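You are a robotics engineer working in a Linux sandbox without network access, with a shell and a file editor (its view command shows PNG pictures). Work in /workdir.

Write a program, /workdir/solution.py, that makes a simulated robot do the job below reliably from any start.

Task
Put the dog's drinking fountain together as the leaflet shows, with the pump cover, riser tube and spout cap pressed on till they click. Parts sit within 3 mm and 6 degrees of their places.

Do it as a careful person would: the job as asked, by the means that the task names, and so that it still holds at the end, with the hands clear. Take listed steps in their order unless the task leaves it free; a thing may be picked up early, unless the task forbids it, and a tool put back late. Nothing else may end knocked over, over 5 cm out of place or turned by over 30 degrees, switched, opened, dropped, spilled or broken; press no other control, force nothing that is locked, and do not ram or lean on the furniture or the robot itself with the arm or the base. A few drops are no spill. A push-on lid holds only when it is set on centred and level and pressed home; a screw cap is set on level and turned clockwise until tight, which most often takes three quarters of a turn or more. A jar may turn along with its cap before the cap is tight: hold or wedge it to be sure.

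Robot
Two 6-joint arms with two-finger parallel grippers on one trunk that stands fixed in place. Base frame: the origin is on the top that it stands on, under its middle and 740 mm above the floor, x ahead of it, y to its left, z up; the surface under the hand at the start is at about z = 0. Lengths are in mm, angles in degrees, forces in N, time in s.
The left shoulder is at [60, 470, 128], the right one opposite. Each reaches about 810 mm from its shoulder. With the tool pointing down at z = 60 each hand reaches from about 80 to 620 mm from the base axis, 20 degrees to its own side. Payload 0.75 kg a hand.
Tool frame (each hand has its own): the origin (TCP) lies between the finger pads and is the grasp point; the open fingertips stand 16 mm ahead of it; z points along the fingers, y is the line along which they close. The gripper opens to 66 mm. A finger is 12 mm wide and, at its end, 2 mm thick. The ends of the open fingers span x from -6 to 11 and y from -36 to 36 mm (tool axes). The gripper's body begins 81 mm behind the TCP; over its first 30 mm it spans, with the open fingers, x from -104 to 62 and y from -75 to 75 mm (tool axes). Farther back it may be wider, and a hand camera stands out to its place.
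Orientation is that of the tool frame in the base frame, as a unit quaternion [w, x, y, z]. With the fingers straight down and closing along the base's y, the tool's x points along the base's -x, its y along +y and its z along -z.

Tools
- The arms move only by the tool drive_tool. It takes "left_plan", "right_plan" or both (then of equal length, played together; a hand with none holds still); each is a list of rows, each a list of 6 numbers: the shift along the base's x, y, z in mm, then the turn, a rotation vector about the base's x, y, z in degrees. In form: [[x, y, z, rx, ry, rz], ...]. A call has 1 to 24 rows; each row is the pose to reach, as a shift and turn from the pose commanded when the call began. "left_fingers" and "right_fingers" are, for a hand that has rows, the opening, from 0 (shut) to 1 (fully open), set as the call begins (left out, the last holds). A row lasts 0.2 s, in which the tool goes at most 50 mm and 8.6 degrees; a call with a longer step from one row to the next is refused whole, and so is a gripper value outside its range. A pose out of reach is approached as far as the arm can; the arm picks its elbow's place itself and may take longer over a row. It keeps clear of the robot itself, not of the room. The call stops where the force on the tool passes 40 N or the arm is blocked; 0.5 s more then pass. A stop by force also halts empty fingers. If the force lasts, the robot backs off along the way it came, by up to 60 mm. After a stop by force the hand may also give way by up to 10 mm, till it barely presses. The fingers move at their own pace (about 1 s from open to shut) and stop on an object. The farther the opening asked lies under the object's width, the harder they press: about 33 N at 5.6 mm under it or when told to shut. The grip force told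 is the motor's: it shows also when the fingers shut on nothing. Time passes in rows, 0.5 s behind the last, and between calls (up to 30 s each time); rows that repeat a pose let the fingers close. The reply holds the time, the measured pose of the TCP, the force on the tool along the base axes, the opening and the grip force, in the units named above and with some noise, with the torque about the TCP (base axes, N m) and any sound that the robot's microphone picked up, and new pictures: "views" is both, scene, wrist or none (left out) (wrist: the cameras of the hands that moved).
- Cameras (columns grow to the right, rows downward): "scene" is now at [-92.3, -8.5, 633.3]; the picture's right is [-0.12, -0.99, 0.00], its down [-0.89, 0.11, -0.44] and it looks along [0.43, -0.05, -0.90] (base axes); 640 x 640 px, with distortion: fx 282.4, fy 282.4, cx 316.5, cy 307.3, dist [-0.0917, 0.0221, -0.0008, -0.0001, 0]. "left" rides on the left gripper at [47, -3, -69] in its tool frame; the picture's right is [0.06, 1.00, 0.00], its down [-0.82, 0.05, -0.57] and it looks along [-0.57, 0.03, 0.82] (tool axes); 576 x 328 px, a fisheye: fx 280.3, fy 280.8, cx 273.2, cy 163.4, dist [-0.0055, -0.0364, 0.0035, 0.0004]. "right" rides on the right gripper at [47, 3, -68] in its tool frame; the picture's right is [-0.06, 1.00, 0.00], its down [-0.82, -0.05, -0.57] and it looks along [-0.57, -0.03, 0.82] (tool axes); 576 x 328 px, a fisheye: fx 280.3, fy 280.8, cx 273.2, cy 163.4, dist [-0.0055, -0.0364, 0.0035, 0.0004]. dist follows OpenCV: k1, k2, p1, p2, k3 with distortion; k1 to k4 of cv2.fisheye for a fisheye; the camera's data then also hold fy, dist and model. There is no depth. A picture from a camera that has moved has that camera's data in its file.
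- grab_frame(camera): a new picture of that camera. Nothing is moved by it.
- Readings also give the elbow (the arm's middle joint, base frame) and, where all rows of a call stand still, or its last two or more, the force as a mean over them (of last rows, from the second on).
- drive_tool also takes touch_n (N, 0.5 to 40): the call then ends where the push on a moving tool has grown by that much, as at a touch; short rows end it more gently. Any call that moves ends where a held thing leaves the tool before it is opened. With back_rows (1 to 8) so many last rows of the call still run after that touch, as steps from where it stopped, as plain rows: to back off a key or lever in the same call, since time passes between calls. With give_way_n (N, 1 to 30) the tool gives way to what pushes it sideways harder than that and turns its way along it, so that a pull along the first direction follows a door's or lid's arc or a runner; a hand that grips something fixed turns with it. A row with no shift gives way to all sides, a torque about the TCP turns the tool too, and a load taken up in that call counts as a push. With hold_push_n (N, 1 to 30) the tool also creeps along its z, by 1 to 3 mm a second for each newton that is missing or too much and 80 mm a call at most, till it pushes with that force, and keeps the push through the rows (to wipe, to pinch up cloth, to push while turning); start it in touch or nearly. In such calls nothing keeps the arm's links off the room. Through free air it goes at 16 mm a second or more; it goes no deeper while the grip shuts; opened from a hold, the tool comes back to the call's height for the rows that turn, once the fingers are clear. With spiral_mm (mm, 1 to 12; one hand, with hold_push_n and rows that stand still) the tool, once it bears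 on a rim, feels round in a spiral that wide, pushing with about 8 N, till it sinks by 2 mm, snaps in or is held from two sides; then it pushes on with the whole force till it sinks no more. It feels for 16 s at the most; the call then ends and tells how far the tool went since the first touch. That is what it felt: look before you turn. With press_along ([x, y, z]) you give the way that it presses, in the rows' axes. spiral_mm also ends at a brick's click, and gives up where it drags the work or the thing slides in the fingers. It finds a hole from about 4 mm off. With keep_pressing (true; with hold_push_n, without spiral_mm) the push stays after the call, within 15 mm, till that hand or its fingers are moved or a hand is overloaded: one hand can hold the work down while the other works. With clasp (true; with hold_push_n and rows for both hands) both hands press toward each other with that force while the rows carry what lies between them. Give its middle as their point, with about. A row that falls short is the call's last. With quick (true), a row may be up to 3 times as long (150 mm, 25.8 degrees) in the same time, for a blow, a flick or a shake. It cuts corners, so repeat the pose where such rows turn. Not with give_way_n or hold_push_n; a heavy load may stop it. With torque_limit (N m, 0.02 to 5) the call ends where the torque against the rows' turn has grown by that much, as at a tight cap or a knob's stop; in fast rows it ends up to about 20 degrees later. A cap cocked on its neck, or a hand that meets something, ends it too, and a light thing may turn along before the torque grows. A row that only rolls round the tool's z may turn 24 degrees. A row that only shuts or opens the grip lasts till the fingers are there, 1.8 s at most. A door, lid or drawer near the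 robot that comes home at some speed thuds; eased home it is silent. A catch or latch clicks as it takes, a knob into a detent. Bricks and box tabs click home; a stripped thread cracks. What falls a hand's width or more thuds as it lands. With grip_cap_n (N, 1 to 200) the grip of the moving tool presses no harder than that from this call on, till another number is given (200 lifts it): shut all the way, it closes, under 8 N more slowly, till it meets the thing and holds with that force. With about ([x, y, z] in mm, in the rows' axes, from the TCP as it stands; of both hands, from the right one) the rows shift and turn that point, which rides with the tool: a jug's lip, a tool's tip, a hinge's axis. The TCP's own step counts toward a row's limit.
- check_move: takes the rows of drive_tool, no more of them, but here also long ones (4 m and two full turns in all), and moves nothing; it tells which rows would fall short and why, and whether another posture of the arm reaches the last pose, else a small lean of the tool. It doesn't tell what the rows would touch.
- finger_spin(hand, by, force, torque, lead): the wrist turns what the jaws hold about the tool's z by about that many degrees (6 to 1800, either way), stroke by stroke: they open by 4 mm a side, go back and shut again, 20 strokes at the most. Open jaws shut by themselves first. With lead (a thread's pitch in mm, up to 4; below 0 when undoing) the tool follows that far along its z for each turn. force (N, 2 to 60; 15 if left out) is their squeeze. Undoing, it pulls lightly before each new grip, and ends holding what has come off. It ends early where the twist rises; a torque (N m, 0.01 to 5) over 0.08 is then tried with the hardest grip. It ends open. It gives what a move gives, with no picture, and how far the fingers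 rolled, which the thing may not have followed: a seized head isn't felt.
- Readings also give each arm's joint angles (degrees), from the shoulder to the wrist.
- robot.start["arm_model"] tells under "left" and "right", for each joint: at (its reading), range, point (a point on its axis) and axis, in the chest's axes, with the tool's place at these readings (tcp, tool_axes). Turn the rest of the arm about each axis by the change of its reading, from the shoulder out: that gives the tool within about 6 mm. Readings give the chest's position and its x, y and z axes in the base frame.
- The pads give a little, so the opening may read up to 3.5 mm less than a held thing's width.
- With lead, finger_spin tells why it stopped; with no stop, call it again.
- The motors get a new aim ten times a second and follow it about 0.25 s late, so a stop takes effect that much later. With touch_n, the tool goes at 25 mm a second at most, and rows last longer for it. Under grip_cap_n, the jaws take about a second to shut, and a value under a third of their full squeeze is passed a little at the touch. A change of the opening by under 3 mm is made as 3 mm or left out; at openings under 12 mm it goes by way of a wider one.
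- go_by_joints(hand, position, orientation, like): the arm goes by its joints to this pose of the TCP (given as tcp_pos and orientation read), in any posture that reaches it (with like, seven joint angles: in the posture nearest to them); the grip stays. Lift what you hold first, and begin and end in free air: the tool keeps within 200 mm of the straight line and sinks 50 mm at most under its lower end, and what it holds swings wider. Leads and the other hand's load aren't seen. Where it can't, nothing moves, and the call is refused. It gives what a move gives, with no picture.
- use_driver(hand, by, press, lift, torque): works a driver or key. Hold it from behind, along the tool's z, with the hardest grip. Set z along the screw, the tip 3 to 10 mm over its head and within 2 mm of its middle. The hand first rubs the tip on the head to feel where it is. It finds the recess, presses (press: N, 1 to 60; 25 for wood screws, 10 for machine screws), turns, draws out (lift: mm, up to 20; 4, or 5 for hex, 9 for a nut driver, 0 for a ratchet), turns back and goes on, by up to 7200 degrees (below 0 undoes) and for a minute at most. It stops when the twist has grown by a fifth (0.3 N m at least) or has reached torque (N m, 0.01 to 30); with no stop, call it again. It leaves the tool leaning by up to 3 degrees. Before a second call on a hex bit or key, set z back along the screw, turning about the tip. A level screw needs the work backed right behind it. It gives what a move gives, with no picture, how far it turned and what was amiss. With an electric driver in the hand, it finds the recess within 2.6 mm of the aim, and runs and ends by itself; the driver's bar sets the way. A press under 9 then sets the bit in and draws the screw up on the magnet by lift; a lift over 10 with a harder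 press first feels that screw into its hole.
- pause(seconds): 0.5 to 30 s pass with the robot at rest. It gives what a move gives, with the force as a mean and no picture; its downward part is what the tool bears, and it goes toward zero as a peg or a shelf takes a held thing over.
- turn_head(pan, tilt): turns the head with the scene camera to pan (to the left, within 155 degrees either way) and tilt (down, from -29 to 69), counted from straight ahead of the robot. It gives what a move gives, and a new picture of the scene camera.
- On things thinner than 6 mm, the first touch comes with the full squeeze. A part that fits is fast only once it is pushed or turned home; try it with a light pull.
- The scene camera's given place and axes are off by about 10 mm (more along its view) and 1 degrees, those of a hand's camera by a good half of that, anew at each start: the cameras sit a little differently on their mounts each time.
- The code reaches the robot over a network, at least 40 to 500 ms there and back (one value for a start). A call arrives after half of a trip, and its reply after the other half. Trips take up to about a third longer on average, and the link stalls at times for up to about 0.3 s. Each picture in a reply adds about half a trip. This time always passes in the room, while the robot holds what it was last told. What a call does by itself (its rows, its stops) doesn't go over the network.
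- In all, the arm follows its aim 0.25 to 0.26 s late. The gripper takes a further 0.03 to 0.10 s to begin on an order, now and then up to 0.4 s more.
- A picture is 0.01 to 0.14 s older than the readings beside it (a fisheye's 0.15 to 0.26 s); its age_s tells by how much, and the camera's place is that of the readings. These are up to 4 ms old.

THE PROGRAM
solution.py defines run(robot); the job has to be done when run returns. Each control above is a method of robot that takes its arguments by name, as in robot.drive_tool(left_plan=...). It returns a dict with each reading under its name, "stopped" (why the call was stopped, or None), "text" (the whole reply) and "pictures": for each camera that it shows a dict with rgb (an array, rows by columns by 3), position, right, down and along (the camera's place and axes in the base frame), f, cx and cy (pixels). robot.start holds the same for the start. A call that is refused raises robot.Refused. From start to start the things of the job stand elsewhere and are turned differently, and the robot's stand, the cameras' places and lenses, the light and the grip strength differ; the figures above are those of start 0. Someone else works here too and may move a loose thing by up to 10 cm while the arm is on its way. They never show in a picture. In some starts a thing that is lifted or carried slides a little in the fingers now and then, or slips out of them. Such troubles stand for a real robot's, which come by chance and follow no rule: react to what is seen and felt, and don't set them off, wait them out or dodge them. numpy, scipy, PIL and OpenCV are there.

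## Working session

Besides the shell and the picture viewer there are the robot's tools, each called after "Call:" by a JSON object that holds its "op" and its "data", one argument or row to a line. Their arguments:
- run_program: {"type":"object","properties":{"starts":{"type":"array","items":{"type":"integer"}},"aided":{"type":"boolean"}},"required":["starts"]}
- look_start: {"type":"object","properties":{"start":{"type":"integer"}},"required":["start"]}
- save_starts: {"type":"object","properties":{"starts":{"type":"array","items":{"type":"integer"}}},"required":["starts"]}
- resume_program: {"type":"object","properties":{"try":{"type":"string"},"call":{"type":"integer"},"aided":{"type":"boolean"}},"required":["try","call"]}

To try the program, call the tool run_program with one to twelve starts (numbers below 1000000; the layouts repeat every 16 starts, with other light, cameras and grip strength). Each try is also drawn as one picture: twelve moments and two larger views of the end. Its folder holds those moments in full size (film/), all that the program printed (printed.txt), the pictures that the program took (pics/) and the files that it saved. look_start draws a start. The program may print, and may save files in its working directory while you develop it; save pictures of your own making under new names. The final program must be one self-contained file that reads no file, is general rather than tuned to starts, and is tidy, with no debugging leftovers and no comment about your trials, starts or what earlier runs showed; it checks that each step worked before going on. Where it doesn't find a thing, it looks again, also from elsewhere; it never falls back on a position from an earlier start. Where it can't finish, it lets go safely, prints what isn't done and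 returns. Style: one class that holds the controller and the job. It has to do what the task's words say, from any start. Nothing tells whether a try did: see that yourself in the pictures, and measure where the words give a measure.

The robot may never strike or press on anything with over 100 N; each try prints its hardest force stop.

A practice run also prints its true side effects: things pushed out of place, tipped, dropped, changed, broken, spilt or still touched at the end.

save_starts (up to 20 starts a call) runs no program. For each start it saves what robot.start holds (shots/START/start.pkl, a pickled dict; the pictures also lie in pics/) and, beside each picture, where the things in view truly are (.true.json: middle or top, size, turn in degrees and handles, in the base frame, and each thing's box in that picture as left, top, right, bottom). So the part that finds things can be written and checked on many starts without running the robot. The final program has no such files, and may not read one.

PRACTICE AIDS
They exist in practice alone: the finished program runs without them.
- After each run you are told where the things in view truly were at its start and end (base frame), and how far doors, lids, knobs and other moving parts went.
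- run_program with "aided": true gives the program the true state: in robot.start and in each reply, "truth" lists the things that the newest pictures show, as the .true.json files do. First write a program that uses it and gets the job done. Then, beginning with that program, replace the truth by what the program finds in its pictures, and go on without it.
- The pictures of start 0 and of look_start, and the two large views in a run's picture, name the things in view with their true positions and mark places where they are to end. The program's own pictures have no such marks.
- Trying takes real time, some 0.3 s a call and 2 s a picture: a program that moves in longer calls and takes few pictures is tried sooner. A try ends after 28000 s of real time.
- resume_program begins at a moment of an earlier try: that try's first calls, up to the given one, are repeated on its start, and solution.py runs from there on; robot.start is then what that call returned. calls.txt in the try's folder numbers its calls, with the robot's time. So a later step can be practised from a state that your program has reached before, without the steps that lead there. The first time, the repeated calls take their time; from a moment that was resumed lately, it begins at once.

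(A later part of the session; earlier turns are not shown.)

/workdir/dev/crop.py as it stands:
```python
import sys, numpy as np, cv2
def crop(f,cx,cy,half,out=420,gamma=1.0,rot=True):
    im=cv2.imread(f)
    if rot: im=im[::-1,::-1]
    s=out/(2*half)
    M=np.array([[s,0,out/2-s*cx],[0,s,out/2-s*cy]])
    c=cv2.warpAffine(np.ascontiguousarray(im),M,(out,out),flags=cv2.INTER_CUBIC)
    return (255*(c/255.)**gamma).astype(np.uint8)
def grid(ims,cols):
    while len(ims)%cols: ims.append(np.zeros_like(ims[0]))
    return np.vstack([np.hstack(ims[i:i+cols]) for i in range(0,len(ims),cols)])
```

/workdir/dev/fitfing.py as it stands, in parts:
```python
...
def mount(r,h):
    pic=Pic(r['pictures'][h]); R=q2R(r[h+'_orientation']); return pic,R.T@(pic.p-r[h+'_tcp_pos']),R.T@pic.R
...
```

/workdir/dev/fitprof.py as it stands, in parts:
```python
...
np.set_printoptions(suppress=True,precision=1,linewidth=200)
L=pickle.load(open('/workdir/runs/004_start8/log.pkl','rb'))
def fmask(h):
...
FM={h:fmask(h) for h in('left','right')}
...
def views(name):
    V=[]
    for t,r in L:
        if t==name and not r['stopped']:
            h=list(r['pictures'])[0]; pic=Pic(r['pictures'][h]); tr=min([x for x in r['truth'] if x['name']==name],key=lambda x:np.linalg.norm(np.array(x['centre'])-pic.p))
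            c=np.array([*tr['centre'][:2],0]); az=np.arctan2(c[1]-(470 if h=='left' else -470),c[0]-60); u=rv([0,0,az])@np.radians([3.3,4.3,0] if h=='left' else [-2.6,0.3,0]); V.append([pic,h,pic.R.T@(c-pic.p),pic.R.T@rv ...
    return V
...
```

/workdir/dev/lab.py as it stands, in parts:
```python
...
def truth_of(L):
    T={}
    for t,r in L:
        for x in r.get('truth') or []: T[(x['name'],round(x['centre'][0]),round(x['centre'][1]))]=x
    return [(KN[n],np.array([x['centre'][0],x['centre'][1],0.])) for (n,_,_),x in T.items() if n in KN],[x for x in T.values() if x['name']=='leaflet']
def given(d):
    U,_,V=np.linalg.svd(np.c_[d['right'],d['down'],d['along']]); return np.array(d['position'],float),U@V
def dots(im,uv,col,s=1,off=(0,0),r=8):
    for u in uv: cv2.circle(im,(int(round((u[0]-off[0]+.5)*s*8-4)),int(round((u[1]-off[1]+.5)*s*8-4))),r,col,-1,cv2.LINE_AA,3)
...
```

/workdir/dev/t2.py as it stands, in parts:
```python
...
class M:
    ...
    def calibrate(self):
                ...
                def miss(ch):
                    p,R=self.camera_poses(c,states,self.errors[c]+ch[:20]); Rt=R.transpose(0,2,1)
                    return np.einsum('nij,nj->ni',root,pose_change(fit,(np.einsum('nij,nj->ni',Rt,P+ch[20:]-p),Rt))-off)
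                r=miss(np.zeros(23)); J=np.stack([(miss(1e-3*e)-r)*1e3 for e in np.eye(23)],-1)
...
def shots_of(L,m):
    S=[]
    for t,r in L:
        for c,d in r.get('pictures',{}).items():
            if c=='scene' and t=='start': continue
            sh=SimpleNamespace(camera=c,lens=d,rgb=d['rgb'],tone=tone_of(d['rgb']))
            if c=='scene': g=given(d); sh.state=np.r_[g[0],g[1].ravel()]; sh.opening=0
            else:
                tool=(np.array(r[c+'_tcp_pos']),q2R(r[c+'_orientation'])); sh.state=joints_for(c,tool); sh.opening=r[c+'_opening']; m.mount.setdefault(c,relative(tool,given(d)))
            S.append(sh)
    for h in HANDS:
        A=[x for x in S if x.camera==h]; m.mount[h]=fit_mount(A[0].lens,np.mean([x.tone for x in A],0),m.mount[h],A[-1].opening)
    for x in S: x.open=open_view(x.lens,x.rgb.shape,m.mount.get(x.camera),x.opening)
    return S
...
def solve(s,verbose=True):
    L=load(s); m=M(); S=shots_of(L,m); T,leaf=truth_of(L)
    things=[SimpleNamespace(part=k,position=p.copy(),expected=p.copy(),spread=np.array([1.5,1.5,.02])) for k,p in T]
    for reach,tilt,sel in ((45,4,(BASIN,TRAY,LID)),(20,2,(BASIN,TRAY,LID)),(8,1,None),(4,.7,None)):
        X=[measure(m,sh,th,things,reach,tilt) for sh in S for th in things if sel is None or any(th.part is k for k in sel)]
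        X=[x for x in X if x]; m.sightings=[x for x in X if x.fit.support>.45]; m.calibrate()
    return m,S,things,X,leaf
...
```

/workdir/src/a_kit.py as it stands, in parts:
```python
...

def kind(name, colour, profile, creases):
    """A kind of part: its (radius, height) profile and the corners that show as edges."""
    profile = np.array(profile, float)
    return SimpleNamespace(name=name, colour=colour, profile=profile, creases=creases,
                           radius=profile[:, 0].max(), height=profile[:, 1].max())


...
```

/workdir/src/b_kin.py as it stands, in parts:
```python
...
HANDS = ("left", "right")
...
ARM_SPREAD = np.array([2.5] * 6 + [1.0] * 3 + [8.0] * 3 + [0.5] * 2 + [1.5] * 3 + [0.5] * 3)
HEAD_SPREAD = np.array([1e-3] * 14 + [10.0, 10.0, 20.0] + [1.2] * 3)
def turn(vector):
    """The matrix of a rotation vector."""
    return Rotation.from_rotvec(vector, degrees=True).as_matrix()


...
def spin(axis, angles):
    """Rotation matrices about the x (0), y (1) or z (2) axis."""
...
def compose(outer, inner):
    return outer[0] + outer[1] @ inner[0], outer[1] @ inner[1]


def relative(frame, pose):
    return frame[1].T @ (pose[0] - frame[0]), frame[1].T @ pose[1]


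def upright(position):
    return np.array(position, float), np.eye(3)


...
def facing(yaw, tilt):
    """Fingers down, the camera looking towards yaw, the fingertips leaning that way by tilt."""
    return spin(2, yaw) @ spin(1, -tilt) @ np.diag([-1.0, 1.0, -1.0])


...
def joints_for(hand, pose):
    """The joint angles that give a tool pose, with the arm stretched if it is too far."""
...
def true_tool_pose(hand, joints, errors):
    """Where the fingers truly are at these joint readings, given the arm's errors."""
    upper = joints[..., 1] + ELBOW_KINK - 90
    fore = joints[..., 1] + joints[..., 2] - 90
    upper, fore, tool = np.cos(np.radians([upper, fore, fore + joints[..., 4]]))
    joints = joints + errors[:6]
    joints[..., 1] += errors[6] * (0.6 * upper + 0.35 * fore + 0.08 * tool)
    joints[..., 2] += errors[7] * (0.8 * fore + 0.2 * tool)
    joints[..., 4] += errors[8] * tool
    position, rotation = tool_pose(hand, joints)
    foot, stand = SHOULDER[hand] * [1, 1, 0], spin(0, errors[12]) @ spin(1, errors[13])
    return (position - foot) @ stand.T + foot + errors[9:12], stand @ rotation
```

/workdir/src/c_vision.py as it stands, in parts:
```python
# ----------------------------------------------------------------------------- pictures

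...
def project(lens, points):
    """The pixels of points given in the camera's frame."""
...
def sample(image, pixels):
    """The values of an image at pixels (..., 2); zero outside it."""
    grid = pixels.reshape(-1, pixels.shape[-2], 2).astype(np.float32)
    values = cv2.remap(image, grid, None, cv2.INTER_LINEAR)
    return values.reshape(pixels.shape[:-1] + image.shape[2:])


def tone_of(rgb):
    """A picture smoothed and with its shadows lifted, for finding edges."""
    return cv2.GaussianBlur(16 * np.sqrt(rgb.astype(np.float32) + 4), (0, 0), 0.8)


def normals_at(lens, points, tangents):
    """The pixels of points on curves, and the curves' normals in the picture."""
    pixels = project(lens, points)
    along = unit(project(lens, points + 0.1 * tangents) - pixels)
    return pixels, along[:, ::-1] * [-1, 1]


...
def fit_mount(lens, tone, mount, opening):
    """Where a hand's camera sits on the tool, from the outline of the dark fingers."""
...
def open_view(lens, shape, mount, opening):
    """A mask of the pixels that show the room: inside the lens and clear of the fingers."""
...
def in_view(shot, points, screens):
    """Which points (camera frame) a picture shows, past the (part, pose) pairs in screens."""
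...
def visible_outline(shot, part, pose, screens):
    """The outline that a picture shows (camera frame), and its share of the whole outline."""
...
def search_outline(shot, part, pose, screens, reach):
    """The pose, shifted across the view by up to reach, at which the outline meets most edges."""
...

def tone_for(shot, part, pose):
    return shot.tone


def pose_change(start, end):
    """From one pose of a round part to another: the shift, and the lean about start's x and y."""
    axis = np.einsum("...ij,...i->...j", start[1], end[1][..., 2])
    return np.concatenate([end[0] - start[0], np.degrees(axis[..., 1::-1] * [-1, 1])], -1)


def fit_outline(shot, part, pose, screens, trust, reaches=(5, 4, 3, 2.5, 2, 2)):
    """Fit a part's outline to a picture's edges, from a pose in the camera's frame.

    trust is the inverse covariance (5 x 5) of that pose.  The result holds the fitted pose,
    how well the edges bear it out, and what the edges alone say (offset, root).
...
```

View /workdir/pics/a.png

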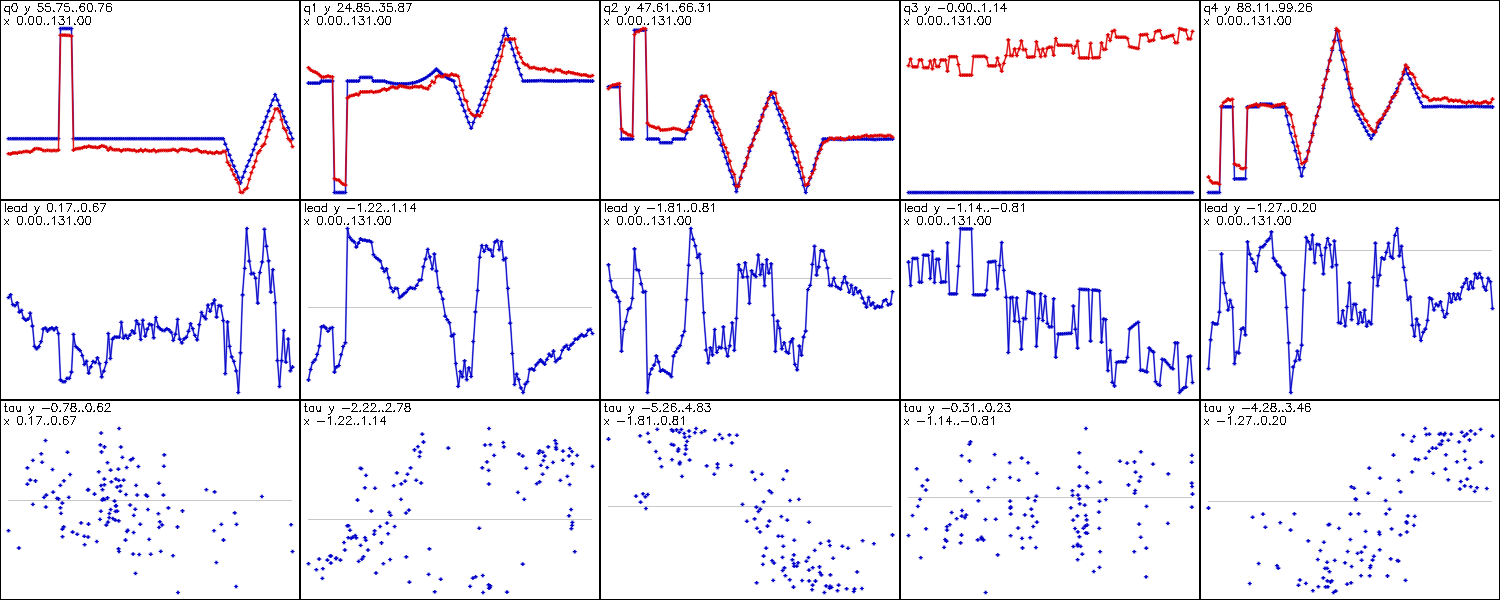

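```bash
cd /workdir/src; python3 - <<'E'
import pickle
r=pickle.load(open('/workdir/shots/0/start.pkl','rb')); print([ (j['range']) for j in r['arm_model']['right']['joints']] if 'joints' in r['arm_model']['right'] else r['arm_model']['right'])
s=open('a_kit.py').read()
s=s[:s.index('def kind')]+'''def kind(name, colour, core, grip, profile, creases):
    """A kind of part.

    core: radius, bottom and top of the cylinder that shows its colour.
    grip: the height of the fingertips on it, and its width there.
    profile: its section as (radius, height) corners; creases: those that show as edges.
    """
    profile = np.array(profile, float)
    return SimpleNamespace(name=name, colour=colour, core=core, grip_height=grip[0], width=grip[1],
                           profile=profile, creases=creases,
                           radius=profile[:, 0].max(), height=profile[:, 1].max())


BASIN = kind("basin", "blue", (95, 25, 95), (0, 0),
             [(0, 0), (98, 0), (106, 104), (100.7, 104), (99.3, 74.7), (92.2, 74.7), (83.8, 5.7),
              (24.9, 5.7), (24.9, 14.5), (21.9, 14.5), (20.8, 11), (20.8, 5.7), (0, 5.7)],
             [2, 3, 4, 5, 6, 8, 9])
PUMP = kind("pump", "black", (18, 8, 36), (17, 40),
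            [(0, 0), (20, 0), (20, 27), (20, 29), (20, 40), (16.2, 40), (16.2, 43), (15.2, 44),
             (13.6, 44), (13.6, 40), (9, 40), (7.5, 38.5), (7.5, 20), (0, 20)],
            [1, 2, 3, 4, 6, 8, 10, 11])
IMPELLER = kind("impeller", "red", (10, 21, 29), (22, 23),
                [(0, 0), (7, 0), (7, 18), (12, 18), (11.5, 32), (0, 32)], [1, 3, 4])
COVER = kind("pump cover", "grey", (17, 5, 16), (4, 40),
             [(16.3, 0), (20, 0), (20, 15.7), (18, 18.3), (6, 18.3), (6, 31), (5.3, 32), (3.7, 32),
              (3.7, 15), (16.3, 15)],
             [1, 2, 3, 4, 6, 7])
FOAM = kind("foam sleeve", "yellow", (27, 6, 26), (10, 58),
            [(21, 0), (29, 0), (29, 30), (22, 30), (21, 28)], [0, 1, 2, 3])
RISER = kind("riser tube", "white", (7, 12, 60), (36, 18),
             [(6, 0), (9, 0), (9, 72), (7.5, 74), (6, 74)], [1, 2, 4])
TRAY = kind("filter tray", "white", (93, 5, 11), (13, 32),
            [(9.5, 0), (97, 0), (97, 11), (16, 11), (16, 24), (9.5, 24)], [1, 2, 4, 5])
FILTER = kind("carbon filter", "green", (25, 4, 14), (7, 52),
              [(0, 0), (26, 0), (26, 15.7), (24.5, 18), (21.9, 18), (0, 18)], [1, 2, 4])
LID = kind("steel lid", "grey", (102, 3, 6), (7.5, 40),
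           [(9.4, 0), (99, 0), (99, 3), (106, 3), (106, 6), (94, 6), (88, 3), (82, 3), (70, 3),
            (20, 5), (20, 17), (17, 20), (9.4, 20)],
           [3, 4, 5, 6, 7, 8, 9, 10, 11, 12])
CAP = kind("spout cap", "orange", (17, 4, 16), (4, 38),
           [(9.2, 0), (19, 0), (19, 16), (16, 22.7), (3.7, 26), (3.7, 20), (9.2, 20)], [1, 2, 3, 4])

# The leaflet is a board that leans back from its front edge.
LEAFLET_WIDTH, LEAFLET_DEPTH, LEAFLET_HEIGHT, LEAFLET_LEAN = 420.0, 193.0, 265.0, 33.0
# The robot's own head pole and arm bases as columns: x, y, radius, top.
COLUMNS = np.array([(0, 0, 52, 55), (0, 0, 38, 120), (0, 0, 30, 700),
                    (60, 470, 105, 25), (60, 470, 75, 170), (60, -470, 105, 25), (60, -470, 75, 170)])

'''
open('a_kit.py','w').write(s)
s=open('b_kin.py').read()
s=s.replace('''    return (position - foot) @ stand.T + foot + errors[9:12], stand @ rotation
''','''    pose = (position - foot) @ stand.T + foot + errors[9:12], stand @ rotation
    return compose(pose, (errors[14:17], turn(errors[17:])))
''')
open('b_kin.py','w').write(s)
s=open('c_vision.py').read()
s=s.replace('''def tone_for(shot, part, pose):
    return shot.tone
''','''def tone_for(shot, part, pose):
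    """The picture in which to look for a part's edges; the impeller's vanes are filled in."""
    if part is not IMPELLER:
        return shot.tone
    head = pose[0] + 25 * pose[1][:, 2]
    size = 26 * shot.lens["f"] / np.linalg.norm(head)
    red = np.argwhere(shot.colours["red"] > 0)[:, ::-1]
    red = red[np.linalg.norm(red - project(shot.lens, head), axis=1) < size]
    if len(red) < 20:
        return shot.tone
    rgb = shot.rgb.copy()
    cv2.fillConvexPoly(rgb, cv2.convexHull(red.astype(np.int32)), (190, 20, 20))
    return tone_of(rgb)
''')
s=s.replace('''def normals_at(''','''def colours_of(rgb, view):
    """A mask for each colour of the kit; greys are judged against the table's brightness."""
    smooth = cv2.GaussianBlur(rgb.astype(np.float32), (0, 0), 0.9)
    warm = np.log((smooth[..., 0] + 8) / (smooth[..., 1] + 8))
    cool = np.log((smooth[..., 2] + 8) / (smooth[..., 1] + 8))
    light = smooth.max(2)
    wood = (view > 0) & (warm > 0.08) & (warm < 0.33) & (cool < -0.16) & (cool > -0.45)
    light = light / np.median(light[wood if wood.sum() > 500 else view > 0])
    plain = (np.abs(warm + 0.04) < 0.17) & (np.abs(cool - 0.04) < 0.17) & (cool - warm > -0.17)
    masks = {"blue": (warm < -0.25) & (cool > 0.12),
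             "green": (warm < -0.13) & (warm + cool < -0.3) & (cool < -0.08),
             "yellow": (cool < -0.48) & (warm > -0.08) & (warm < 0.3),
             "red": (warm > 0.5) & (cool > -0.33),
             "orange": (warm > 0.36) & (cool < -0.48),
             "white": plain & (light > 1.25),
             "grey": plain & (light > 0.4) & (light < 1.7),
             "black": plain & (light < 0.5)}
    return {name: 255 * mask.astype(np.uint8) for name, mask in masks.items()}


def normals_at(''')
open('c_vision.py','w').write(s)
E
cat > d_map.py <<'E'
# ------------------------------------------------------------------------------ the job

CELL = 4.0
TABLE = np.stack(np.meshgrid(np.arange(-120, 780, CELL), np.arange(-720, 720, CELL), indexing="ij"), -1)
# Where the right hand looks at the table from: x, y, z, yaw, tilt.  The left hand mirrors it.
SURVEY = [(300, -300, 230, 60, 10), (430, -270, 230, 90, 0), (330, -240, 200, 100, -10),
          (140, -250, 220, 80, 0), (200, -300, 230, -10, 0), (260, -420, 230, 10, 0)]
PARKING = (250, -470, 220, 0, 0)


def station(hand, x, y, z, yaw, tilt):
    side = 1 if hand == "right" else -1
    return np.array([x, side * y, z], float), facing(side * yaw, tilt)


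def given_pose(picture):
    left, _, right = np.linalg.svd(np.c_[picture["right"], picture["down"], picture["along"]])
    return np.array(picture["position"], float), left @ right


def new_thing(part, position, seated=False):
    """A part at rest.  Its place is refined by every sighting until it is moved."""
    position = np.array(position, float)
    return SimpleNamespace(part=part, position=position, expected=position.copy(), seated=seated,
                           spread=np.array([40, 40, 2.0 if seated else 0.05]))


class FountainJob:
    """The controller and the job."""

    def __init__(self, robot):
        self.robot = robot
        self.readings = dict(robot.start)
        self.errors = {camera: np.zeros(20) for camera in HANDS + ("scene",)}
        self.mount = {hand: relative(self.read_pose(hand), given_pose(robot.start["pictures"][hand]))
                      for hand in HANDS}
        self.command = {hand: self.joints(hand) for hand in HANDS}
        self.sag = {hand: np.zeros(6) for hand in HANDS}
        self.load = dict.fromkeys(HANDS)
        self.things, self.sightings, self.leaflet = [], [], None

    # ---- readings and pictures

    def read_pose(self, hand):
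        w, x, y, z = self.readings[hand + "_orientation"]
        return (np.array(self.readings[hand + "_tcp_pos"], float),
                Rotation.from_quat([x, y, z, w]).as_matrix())

    def joints(self, hand):
        return joints_for(hand, self.read_pose(hand))

    def tool(self, hand):
        return true_tool_pose(hand, self.joints(hand), self.errors[hand])

    def opening(self, hand):
        return self.readings[hand + "_opening"]

    def shot(self, camera, reply):
        """A reply's picture with all that is needed to place and search it."""
        lens = reply["pictures"][camera]
        shot = SimpleNamespace(camera=camera, lens=lens, rgb=lens["rgb"], tone=tone_of(lens["rgb"]))
        if camera == "scene":
            position, rotation = given_pose(lens)
            shot.state, shot.opening = np.r_[position, rotation.ravel()], None
        else:
            shot.state, shot.opening = self.joints(camera), self.opening(camera)
        shot.open = open_view(lens, shot.rgb.shape, self.mount.get(camera), shot.opening)
        shot.colours = colours_of(shot.rgb, shot.open)
        return shot

    def camera_poses(self, camera, states, errors):
        if camera == "scene":
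            given = states[..., :3], states[..., 3:].reshape(states.shape[:-1] + (3, 3))
            return compose(given, (errors[14:17], turn(errors[17:])))
        return compose(true_tool_pose(camera, states, errors), self.mount[camera])

    def eye(self, shot):
        return self.camera_poses(shot.camera, shot.state, self.errors[shot.camera])

    # ---- the map of the table

    def calibrate(self):
        """Fit the errors of arms and cameras, and the places of the things, to all sightings."""
        things = list({id(seen.thing): seen.thing for seen in self.sightings}.values())
        column = {id(thing): 60 + 3 * i for i, thing in enumerate(things)}
        spread = np.concatenate([ARM_SPREAD, ARM_SPREAD, HEAD_SPREAD] + [t.spread for t in things])
        for tolerance in (400, 100, 12, 12, 12):
            now = np.concatenate(list(self.errors.values()) + [t.position - t.expected for t in things])
            normal, push = np.diag(spread ** -2), -now / spread ** 2
            for i, camera in enumerate(self.errors):
                group = [seen for seen in self.sightings if seen.camera == camera]
                for seen, miss, slopes in zip(group, *self.misses(camera, group)):
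                    first = column[id(seen.thing)]
                    index = np.r_[20 * i:20 * i + 20, first:first + 3]
                    weighted = slopes.T / (1 + miss @ miss / tolerance)
                    normal[np.ix_(index, index)] += weighted @ slopes
                    push[index] -= weighted @ miss
            change = np.linalg.solve(normal, push)
            for camera, step in zip(self.errors, change[:60].reshape(3, 20)):
                self.errors[camera] = self.errors[camera] + step
            for thing, step in zip(things, change[60:].reshape(-1, 3)):
                thing.position = thing.position + step

    def misses(self, camera, group):
        """How far one camera's sightings lie from the map, in their spreads, and the slopes."""
        if not group:
            return [], []
        states, places, positions, rotations, roots, offsets = map(np.array, zip(
            *[(s.state, s.thing.position, *s.fit.pose, s.fit.root, s.fit.offset) for s in group]))

        def miss(change):
            eyes, axes = self.camera_poses(camera, states, self.errors[camera] + change[:20])
            poses = np.einsum("nji,nj->ni", axes, places + change[20:] - eyes), axes.swapaxes(1, 2)
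            return np.einsum("nij,nj->ni", roots, pose_change((positions, rotations), poses) - offsets)

        now = miss(np.zeros(23))
        return now, np.stack([(miss(1e-3 * step) - now) * 1e3 for step in np.eye(23)], -1)

    def screens(self, shot, ignoring=None):
        """The things that may hide others in a picture, posed in its camera's frame."""
        eye = self.eye(shot)
        poses = [(t.part, relative(eye, upright(t.position))) for t in self.things if t is not ignoring]
        load = self.load.get(shot.camera)
        if load is not None and load is not ignoring:
            poses.append((load.part, relative(self.mount[shot.camera], load.pose)))
        return poses

    def evidence(self, shots, part):
        """For each cell of the table, how much the pictures look as if the part stood there."""
        radius, bottom, top = part.core
        span = int((radius + 22) / CELL)
        distance = CELL * np.hypot(*np.mgrid[-span:span + 1, -span:span + 1])
        kernels = [distance <= radius, (distance > radius + 10) & (distance <= radius + 22)]
        kernels = [(kernel / kernel.sum()).astype(np.float32) for kernel in kernels]
        coloured, visible = np.zeros((2,) + TABLE.shape[:2], np.float32)
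        for shot in shots:
            position, rotation = self.eye(shot)
            for height in (bottom, top):
                cells = np.dstack([TABLE, np.full(TABLE.shape[:2], height)])
                pixels = project(shot.lens, ((cells - position) @ rotation).astype(np.float32))
                weight = sample(shot.open, pixels) * self.unscreened(position, cells, part)
                coloured += weight * (sample(shot.colours[part.colour], pixels) > 127)
                visible += weight
        core, ring = [cv2.filter2D(coloured, -1, kernel) / (cv2.filter2D(visible, -1, kernel) + 0.3)
                      for kernel in kernels]
        return (core - ring) * self.standing_room(TABLE, part, 0.6)

    def unscreened(self, eye, points, part):
        """Which points are not hidden behind the basin or the leaflet."""
        rays, clear = eye - points, np.ones(points.shape[:-1], bool)
        for basin in self.find_all(BASIN) if part is not BASIN else []:
            offset = basin.position[:2] - points[..., :2]
            share = np.clip((offset * rays[..., :2]).sum(-1) / ((rays[..., :2] ** 2).sum(-1) + 1e-6),
                            0, (BASIN.height - points[..., 2]) / rays[..., 2])
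            clear &= np.linalg.norm(offset - share[..., None] * rays[..., :2], axis=-1) > BASIN.radius
        if self.leaflet is not None:
            for share in np.linspace(0.0, 0.7, 8):
                clear &= self.leaflet_distance(points + share * rays) > 0
        return clear

    def leaflet_distance(self, points):
        x, y, z = np.moveaxis((points - self.leaflet[0]) @ self.leaflet[1], -1, 0)
        slope = np.radians(LEAFLET_LEAN)
        return np.maximum.reduce([z * np.sin(slope) - x * np.cos(slope), x - LEAFLET_DEPTH,
                                  np.abs(y) - LEAFLET_WIDTH / 2, z - LEAFLET_HEIGHT])

    def standing_room(self, places, part, share=1.0, margin=0.0):
        """At which places (x, y) the part would stand clear of everything that is known."""
        room = share * part.radius + margin
        free = (places[..., 0] > -50) & (places[..., 0] < 720) & (np.abs(places[..., 1]) < 650)
        discs = [column[:3] for column in COLUMNS]
        discs += [(*t.position[:2], t.part.radius) for t in self.things]
        for x, y, radius in discs:
            free &= np.hypot(places[..., 0] - x, places[..., 1] - y) > radius + room
        if self.leaflet is not None:
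            free &= self.leaflet_distance(np.insert(places, 2, 0, axis=-1)) > room
        return free

    def candidates(self, shots, part, count):
        """The likeliest places of a part on the table, with their evidence."""
        evidence, found = self.evidence(shots, part), []
        while len(found) < count and evidence.max() > 0.1:
            place = TABLE[np.unravel_index(evidence.argmax(), evidence.shape)]
            found.append((np.r_[place, 0.0], evidence.max()))
            evidence[np.linalg.norm(TABLE - place, axis=2) < part.radius + 20] = 0
        return found

    def sight(self, shot, thing, reach=5.0, doubt=0.7, guess=None):
        """Measure a thing in a picture, within reach of its place and doubt of being upright."""
        eye, screens = self.eye(shot), self.screens(shot, thing)
        pose = relative(eye, upright(thing.position if guess is None else guess))
        if visible_outline(shot, thing.part, pose, screens)[2] < 0.3:
            return None
        pose = search_outline(shot, thing.part, pose, screens, reach)
        spread = np.diag([reach ** 2] * 3 + [doubt ** 2] * 2)
        spread[:3, :3] -= np.outer(eye[1][2], eye[1][2]) * max(reach ** 2 - (3 * doubt) ** 2, 0)
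        fit = fit_outline(shot, thing.part, pose, screens, np.linalg.inv(spread),
                          (8, 6, 5, 4, 3, 2.5, 2, 2) if doubt > 2 else (4, 3, 2.5, 2, 2))
        if fit is None or fit.support < 0.5:
            return None
        return SimpleNamespace(camera=shot.camera, state=shot.state, thing=thing, fit=fit,
                               position=compose(eye, fit.pose)[0])

    def find_all(self, part):
        return [thing for thing in self.things if thing.part is part]

    def discover(self, shots, part):
        """Put the best supported place of a part on the map.  Tell whether there was one."""
        best = 0.0, None, []
        for place, evidence in self.candidates(shots, part, 3):
            thing = new_thing(part, place)
            seen = [s for s in (self.sight(shot, thing, 12.0) for shot in shots) if s]
            if seen:
                thing.position = np.median([s.position for s in seen], 0) * [1, 1, 0]
                seen = [s for s in seen if np.linalg.norm(s.position - thing.position) < 6]
                merit = evidence * sum(s.fit.support - 0.4 for s in seen)
                best = max(best, (merit, thing, seen), key=lambda entry: entry[0])
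        if best[1] is not None:
            self.things.append(best[1])
            self.sightings += best[2]
        return best[1] is not None

    def find_leaflet(self, shot):
        """Place the leaflet by its pale margin against the table."""
        eye, slope = self.eye(shot), np.array([np.tan(np.radians(LEAFLET_LEAN)), 0, 1])
        inside = [(0, y, 0) + 7 * slope for y in np.linspace(-200, 200, 21)]
        outside = [(-12, y, 0) for y in np.linspace(-200, 200, 21)]
        for side in (-1, 1):
            for height in np.linspace(10, 150, 10):
                inside.append((0, side * (LEAFLET_WIDTH / 2 - 6), 0) + height * slope)
                outside.append((0, side * (LEAFLET_WIDTH / 2 + 12), 0) + height * slope)
        places = np.stack(np.meshgrid(np.arange(380.0, 700, 4), np.arange(-400.0, 400, 5), [0]), -1)
        places, pale, best = places.reshape(-1, 1, 3), shot.tone.min(2), -np.inf
        for yaw in range(-12, 13, 2):
            values = [sample(pale, project(shot.lens, (places + points @ spin(2, yaw).T - eye[0]) @ eye[1]))
                      for points in (inside, outside)]
            merit = np.clip(values[0] - values[1], -30, 60).mean(1)
            if merit.max() > best:
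                best, self.leaflet = merit.max(), (places[merit.argmax(), 0], spin(2, yaw))

    def build_map(self, shots):
        """Calibrate on the big parts, each picture searched by itself; then find the rest."""
        for hand in HANDS:
            own = [shot for shot in shots if shot.camera == hand]
            self.mount[hand] = fit_mount(own[0].lens, np.mean([shot.tone for shot in own], 0),
                                         self.mount[hand], own[-1].opening)
            for shot in own:
                shot.open = open_view(shot.lens, shot.rgb.shape, self.mount[hand], shot.opening)
        for part in (BASIN, TRAY, LID):
            for place, _ in self.candidates(shots, part, 1):
                self.things.append(new_thing(part, place))
        for reach, doubt in ((45.0, 4.0), (20.0, 2.1), (6.0, 1.0)):
            seen = (self.sight(shot, thing, reach, doubt) for shot in shots for thing in self.things)
            self.sightings = [s for s in seen if s]
            self.calibrate()
        self.find_leaflet(shots[-1])
        for part in (CAP, IMPELLER, FOAM, FILTER, FILTER, RISER, COVER, PUMP):
            self.discover(shots, part)
        self.calibrate()

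E
cat > /workdir/dev/t6.py <<'E'
from lab import *
exec(open('/workdir/src/d_map.py').read())
def build(s):
    L=load(s); job=FountainJob(SimpleNamespace(start=L[0][1])); S=[]
    for t,r in L:
        job.readings.update(r); S+=[job.shot(c,r) for c in r.get('pictures',{}) if not (c=='scene' and t=='start')]
    job.build_map(S); return job,S,L
if __name__=='__main__':
  for s in map(int,sys.argv[1:]):
    t0=time.time(); job,S,L=build(s); T,leaf=truth_of(L); out=''
    for k,p in T:
        c=job.find_all(k); t=min(c,key=lambda t:np.linalg.norm(t.position-p)) if c else None
        out+=f" {k.name[-5:]}:"+(f"{np.linalg.norm(t.position-p):.1f}/{sum(x.thing is t for x in job.sightings)}" if t else 'MISSING')
    l=leaf[0]; f=np.array([*l['centre'][:2],0])+spin(2,l['yaw']+90)@[-96,0,0]
    print(s,out,'leaf',(job.leaflet[0]-f)[:2].round(),round(np.degrees(np.arctan2(job.leaflet[1][1,0],job.leaflet[1][0,0]))-l['yaw']-90),round(time.time()-t0),flush=True)
E
cd /workdir/dev; export OMP_NUM_THREADS=1 OPENBLAS_NUM_THREADS=1; python3 t6.py $(seq 16 23) > /tmp/o1 2>&1 & python3 t6.py $(seq 24 31) > /tmp/o2 2>&1; wait; cat /tmp/o1 /tmp/o2
```

```text
{'at': [61.83, 32.34, 0.0, 31.0, 0.04, 117.6, 61.88], 'range': [[-175.0, 175.0], [-104.0, 70.0], [0.0, 0.0], [2.0, 178.0], [-175.0, 175.0], [-105.0, 126.0], [-175.0, 175.0]], 'point': [[60.0, -470.0, -48.0], [60.0, -470.0, 0.0], [60.0, -470.0, 0.0], [159.5, -284.2, 221.7], [243.9, -126.6, 311.4], [286.0, -47.8, 356.3], [285.2, -49.3, 251.5]], 'axis': [[0.0, 0.0, 1.0], [-0.8816, 0.472, 0.0], [0.0, 0.0, 0.0], [-0.8816, 0.472, 0.0], [0.4218, 0.7878, 0.4487], [-0.8817, 0.4718, 0.0006], [-0.0082, -0.0141, -0.9999]], 'slides': [False, False, False, False, False, False, False], 'tcp': [284.5, -50.6, 156.6], 'tool_axes': [[-1.0, 0.0014, 0.0074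], [0.0013, 0.9999, -0.0141], [-0.0074, -0.0141, -0.9999]]}
16  basin:4.5/12 pump:3.0/6 eller:4.5/4 leeve:5.8/6  tray:5.6/10 ilter:2.8/4 ilter:4.7/6 l lid:4.6/6 cover:4.4/6  tube:4.5/10 t cap:4.9/5 leaf [10.  6.] -3 14
17  basin:3.1/12 pump:3.5/6 leeve:3.5/6  tray:3.7/11 ilter:2.8/8 ilter:2.9/9 l lid:2.0/5 cover:3.2/8  tube:2.1/6 t cap:3.4/7 eller:3.3/5 leaf [ 1. 11.] -2 12
18  basin:2.9/10 pump:2.8/4 eller:3.6/3 leeve:3.3/11  tray:2.8/14 ilter:2.8/8 ilter:2.1/6 l lid:3.3/5 cover:2.3/9  tube:3.2/7 t cap:1.7/5 leaf [ 5. -1.] 0 15
19  basin:5.3/10 pump:2.7/3 eller:3.5/5 leeve:5.5/5  tray:6.5/8 ilter:4.1/9 ilter:5.9/5 l lid:5.5/6 cover:4.3/6  tube:4.6/5 t cap:4.4/9 leaf [  2. -10.] 2 13
20  basin:3.1/11 pump:4.3/7 eller:3.5/9 leeve:4.2/10  tray:5.1/12 ilter:3.9/8 ilter:2.5/9 l lid:3.0/4 cover:2.9/8  tube:1.8/6 t cap:2.8/8 leaf [0. 8.] -2 15
21  basin:1.3/12 pump:2.2/3 eller:1.0/3 leeve:1.9/7  tray:1.2/12 ilter:4.1/5 ilter:3.4/7 l lid:3.7/4 cover:0.4/8  tube:2.9/7 t cap:0.8/3 leaf [-5. -2.] 0 15
22  basin:6.5/13 pump:5.2/5 eller:8.4/5 leeve:8.9/8  tray:10.6/11 ilter:4.5/7 ilter:3.5/4 l lid:7.0/6 cover:7.3/7  tube:8.2/10 t cap:8.8/6 leaf [  7. -10.] 1 15
23  basin:1.4/13 pump:0.9/8 eller:0.4/5 leeve:2.5/7  tray:0.9/11 ilter:2.4/6 ilter:2.5/8 l lid:3.9/6 cover:0.3/7  tube:3.4/8 t cap:0.5/5 leaf [-5. -2.] -1 14
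24  basin:3.4/10 pump:2.9/4 eller:4.6/7 leeve:5.4/7  tray:7.4/10 ilter:5.2/5 ilter:3.3/6 l lid:4.1/7 cover:4.5/6  tube:4.2/9 t cap:6.2/9 leaf [ 7. -9.] 2 15
25  basin:4.1/10 pump:4.3/4 eller:5.0/6 leeve:5.4/8  tray:4.0/14 ilter:3.6/5 ilter:4.6/8 l lid:4.7/6 cover:3.7/4  tube:4.7/7 t cap:4.0/8 leaf [ 6. -3.] 3 14
26  basin:2.0/12 pump:2.9/2 eller:1.5/6 leeve:1.9/6  tray:2.2/11 ilter:2.1/7 ilter:2.5/8 l lid:2.8/5 cover:2.6/6  tube:2.2/8 t cap:2.1/8 leaf [-7.  0.] 0 15
27  basin:3.0/10 pump:2.0/5 eller:2.8/5 leeve:2.4/9  tray:1.7/10 ilter:3.7/6 ilter:3.9/11 l lid:3.1/3 cover:3.5/7  tube:2.7/8 t cap:2.6/7 leaf [6. 5.] -4 13
28  basin:3.9/12 pump:4.7/6 eller:5.6/7 leeve:4.8/5  tray:4.9/10 ilter:3.8/9 ilter:3.2/9 l lid:3.3/6 cover:3.6/7  tube:4.2/6 t cap:3.9/3 leaf [1. 0.] 3 14
29  basin:2.9/12 pump:2.3/5 eller:2.5/9 leeve:3.7/6  tray:3.4/10 ilter:1.7/7 ilter:3.3/5 l lid:2.6/9 cover:3.2/7  tube:3.5/8 t cap:3.2/5 leaf [ 4. -4.] 3 15
30  basin:6.4/11 pump:5.4/5 eller:5.5/4 leeve:5.6/6  tray:5.1/11 ilter:6.5/8 ilter:5.0/5 l lid:7.6/4 cover:4.7/3  tube:7.0/7 t cap:4.4/5 leaf [-1.  3.] 0 14
31  basin:3.7/12 pump:2.8/6 eller:1.9/6 leeve:3.7/10  tray:5.1/12 ilter:3.1/4 ilter:4.4/6 l lid:7.8/5 cover:MISSING  tube:5.5/7 t cap:0.9/5 leaf [15.  5.] 0 15
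```

```bash
cd /workdir/dev; cat > t7.py <<'E'
from t6 import *
job,S,L=build(31); p=np.array([435,-94,0.]); I=[]
job.things=[t for t in job.things if t.part is not COVER]
print(job.candidates(S,COVER,4)); 
for sh in S:
    eye=job.eye(sh); X=relative(eye,upright(p+[0,0,12]))[0]
    if in_view(sh,X[None],job.screens(sh))[0]:
        u=project(sh.lens,X); M=np.array([[3,0,90-3*u[0]],[0,3,90-3*u[1]]]); f=lambda im:cv2.warpAffine(im,M,(180,180))
        I.append(np.vstack([f(bgr(sh.rgb)),f(np.dstack([sh.colours[k] for k in('black','grey','white')]))]))
cv2.imwrite('/workdir/pics/a.png',np.hstack(I))
E
python3 t7.py
```

```text
[(array([  84., -588.,    0.]), np.float32(0.66110945)), (array([ -48., -568.,    0.]), np.float32(0.43515515)), (array([  4., 588.,   0.]), np.float32(0.3743896)), (array([444., 572.,   0.]), np.float32(0.34805137))]
```

View /workdir/pics/a.png

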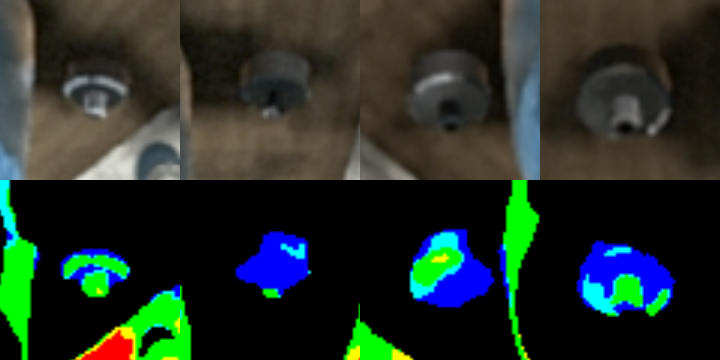

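```bash
cd /workdir/src; python3 - <<'E'
s=open('c_vision.py').read()
s=s.replace('''    light = light / np.median(light[wood if wood.sum() > 500 else view > 0])
''','''    usual = np.median(light[wood if wood.sum() > 500 else view > 0])
    nearby = [cv2.blur((values * wood).astype(np.float32), (61, 61)) for values in (light, 1)]
    light = light / ((nearby[0] + 0.08 * usual) / (nearby[1] + 0.08))
''').replace('(light > 0.4) & (light < 1.7)','(light > 0.42) & (light < 2.0)').replace('plain & (light < 0.5)','plain & (light < 0.6)')
s=s.replace("greys are judged against the table's brightness","greys are judged against the wood near them")
open('c_vision.py','w').write(s)
s=open('d_map.py').read()
s=s.replace('''(places[..., 0] > -50) & (places[..., 0] < 720) & (np.abs(places[..., 1]) < 650)''','''(np.abs(places[..., 0] - 340) < 370) & (np.abs(places[..., 1]) < 540 + 0.6 * part.radius)''')
s=s.replace('self.candidates(shots, part, 3)','self.candidates(shots, part, 4)')
a=s.index('    def find_leaflet'); b=s.index('    def build_map')
s=s[:a]+'''    def find_leaflet(self, shots):
        """Place the leaflet by its pale margin: roughly in the last picture, finely in all."""
        slope = np.array([np.tan(np.radians(LEAFLET_LEAN)), 0, 1])
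        inside = [(0, y, 0) + 5 * slope for y in np.linspace(-200, 200, 21)]
        outside = [(-7, y, 0) for y in np.linspace(-200, 200, 21)]
        for side in (-1, 1):
            for height in np.linspace(10, 130, 8):
                inside.append((0, side * (LEAFLET_WIDTH / 2 - 5), 0) + height * slope)
                outside.append((0, side * (LEAFLET_WIDTH / 2 + 7), 0) + height * slope)
        middle = np.array([540.0, 0, 0])
        for group, reach, step in ((shots[-1:], (160, 400), 4), (shots, (20, 20), 2)):
            shifts = np.meshgrid(*[np.arange(-r, r + 1, step) for r in reach], [0])
            places, best = middle + np.stack(shifts, -1).reshape(-1, 1, 3), -np.inf
            for yaw in np.arange(-12, 13, step / 2):
                merit, points = 0, places + np.vstack([inside, outside]) @ spin(2, yaw).T
                for shot in group:
                    position, rotation = self.eye(shot)
                    pixels = project(shot.lens, (points - position) @ rotation)
                    pale, dark = np.split(sample(shot.tone[..., 2].copy(), pixels), 2, 1)
                    shown = np.multiply(*np.split(sample(shot.open, pixels), 2, 1))
                    merit = merit + (np.clip(pale - dark, -30, 60) * shown).sum(1)
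                if merit.max() > best:
                    best, middle = merit.max(), places[merit.argmax(), 0]
                    self.leaflet = middle, spin(2, yaw)

'''+s[b:]
s=s.replace('self.find_leaflet(shots[-1])','self.find_leaflet(shots)')
open('d_map.py','w').write(s)
s=open('a_kit.py').read()
s=s.replace('''(60, 470, 105, 25), (60, 470, 75, 170), (60, -470, 105, 25), (60, -470, 75, 170)])''','''(60, 470, 105, 25), (60, 470, 75, 170), (-40, 470, 70, 80),
                    (60, -470, 105, 25), (60, -470, 75, 170), (-40, -470, 70, 80)])''')
open('a_kit.py','w').write(s)
E
cd /workdir/dev; export OMP_NUM_THREADS=1 OPENBLAS_NUM_THREADS=1; python3 t6.py $(seq 16 23) > /tmp/o1 2>&1 & python3 t6.py $(seq 24 31) > /tmp/o2 2>&1; wait; cat /tmp/o1 /tmp/o2 | awk '{s=$1; for(i=2;i<=NF;i++){ if($i ~ /MISSING/) s=s" "$i; if(split($i,a,/[:\/]/)==3 && a[2]>9) s=s" "$i}; print s, substr($0,index($0,"leaf"))}'
```

```text
16 leaf [2. 5.] -1 17
17 leaf [-3.  6.] 0 16
18 leaf [1. 3.] 0 17
19 leaf [ 2. -2.] -2 16
20 leaf [-4.  2.] 1 16
21 leaf [ 1. -3.] -1 14
22 tray:10.6/11 leaf [ 1. -5.] -1 16
23 leaf [-3. -3.] 0 15
24 leaf [ 1. -4.] -1 16
25 leaf [ 2. -1.] 0 17
26 leaf [-5.  1.] 0 16
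27 leaf [-0.  0.] 0 16
28 leaf [-1.  5.] 0 15
29 leaf [2. 1.] 0 16
30 leaf [3. 3.] 0 15
31 leaf [3. 7.] 1 15
```

```bash
cd /workdir/dev; cat > t8.py <<'E'
from t6 import *
L=pickle.load(open('/workdir/runs/004_start8/log.pkl','rb')); I=[]
V=[r for t,r in L if t=='filter tray' and not r['stopped']]
import fitprof as F
for (pic,h,c,A,r) in F.views('filter tray')[:3]:
    d=r['pictures'][h]; sh=SimpleNamespace(lens=d,rgb=d['rgb'],tone=tone_of(d['rgb']),open=(F.FM[h]==0).astype(np.uint8))
    pose=search_outline(sh,TRAY,(c,A),[],20); f=fit_outline(sh,TRAY,pose,[],np.diag([.01]*3+[.1]*2),(8,6,4,3,2,2,2)); c,A=f.pose
    a=np.radians(np.arange(360)); best=None
    ring=np.concatenate([np.c_[q*np.cos(a),q*np.sin(a),0*a+11][None] for q in (50,60,70)]); uv=project(d,ring@A.T+c); g=sample(sh.tone[...,1].copy(),uv); w=sample(sh.open,uv); g=(g-g[w>0].mean())*w
    ph=np.angle(-(g*np.exp(2j*a)).sum())/2; A=A@spin(2,np.degrees(ph)); 
    for sg in (1,-1):
      X=np.stack(np.meshgrid(np.linspace(25,95,351),np.linspace(-35,35,351),[11]),-1)[:,:,0]*[sg,sg,1]
      im=bgr(sample(d['rgb'],project(d,X@A.T+c)),1.6)
      for rr,col in ((27,(0,0,255)),(30,(0,200,0))): dots(im,np.c_[175+5*rr*np.cos(a[::6]),175+5*rr*np.sin(a[::6])],col,r=6)
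      e=A.T@-c; cv2.putText(im,str((e*[sg,sg,1]).round()),(3,12),0,.45,(255,0,0)); I.append(im)
cv2.imwrite('/workdir/pics/a.png',grid(I[::2]+I[1::2],3))
E
python3 t8.py
```

```text
(no output)
```

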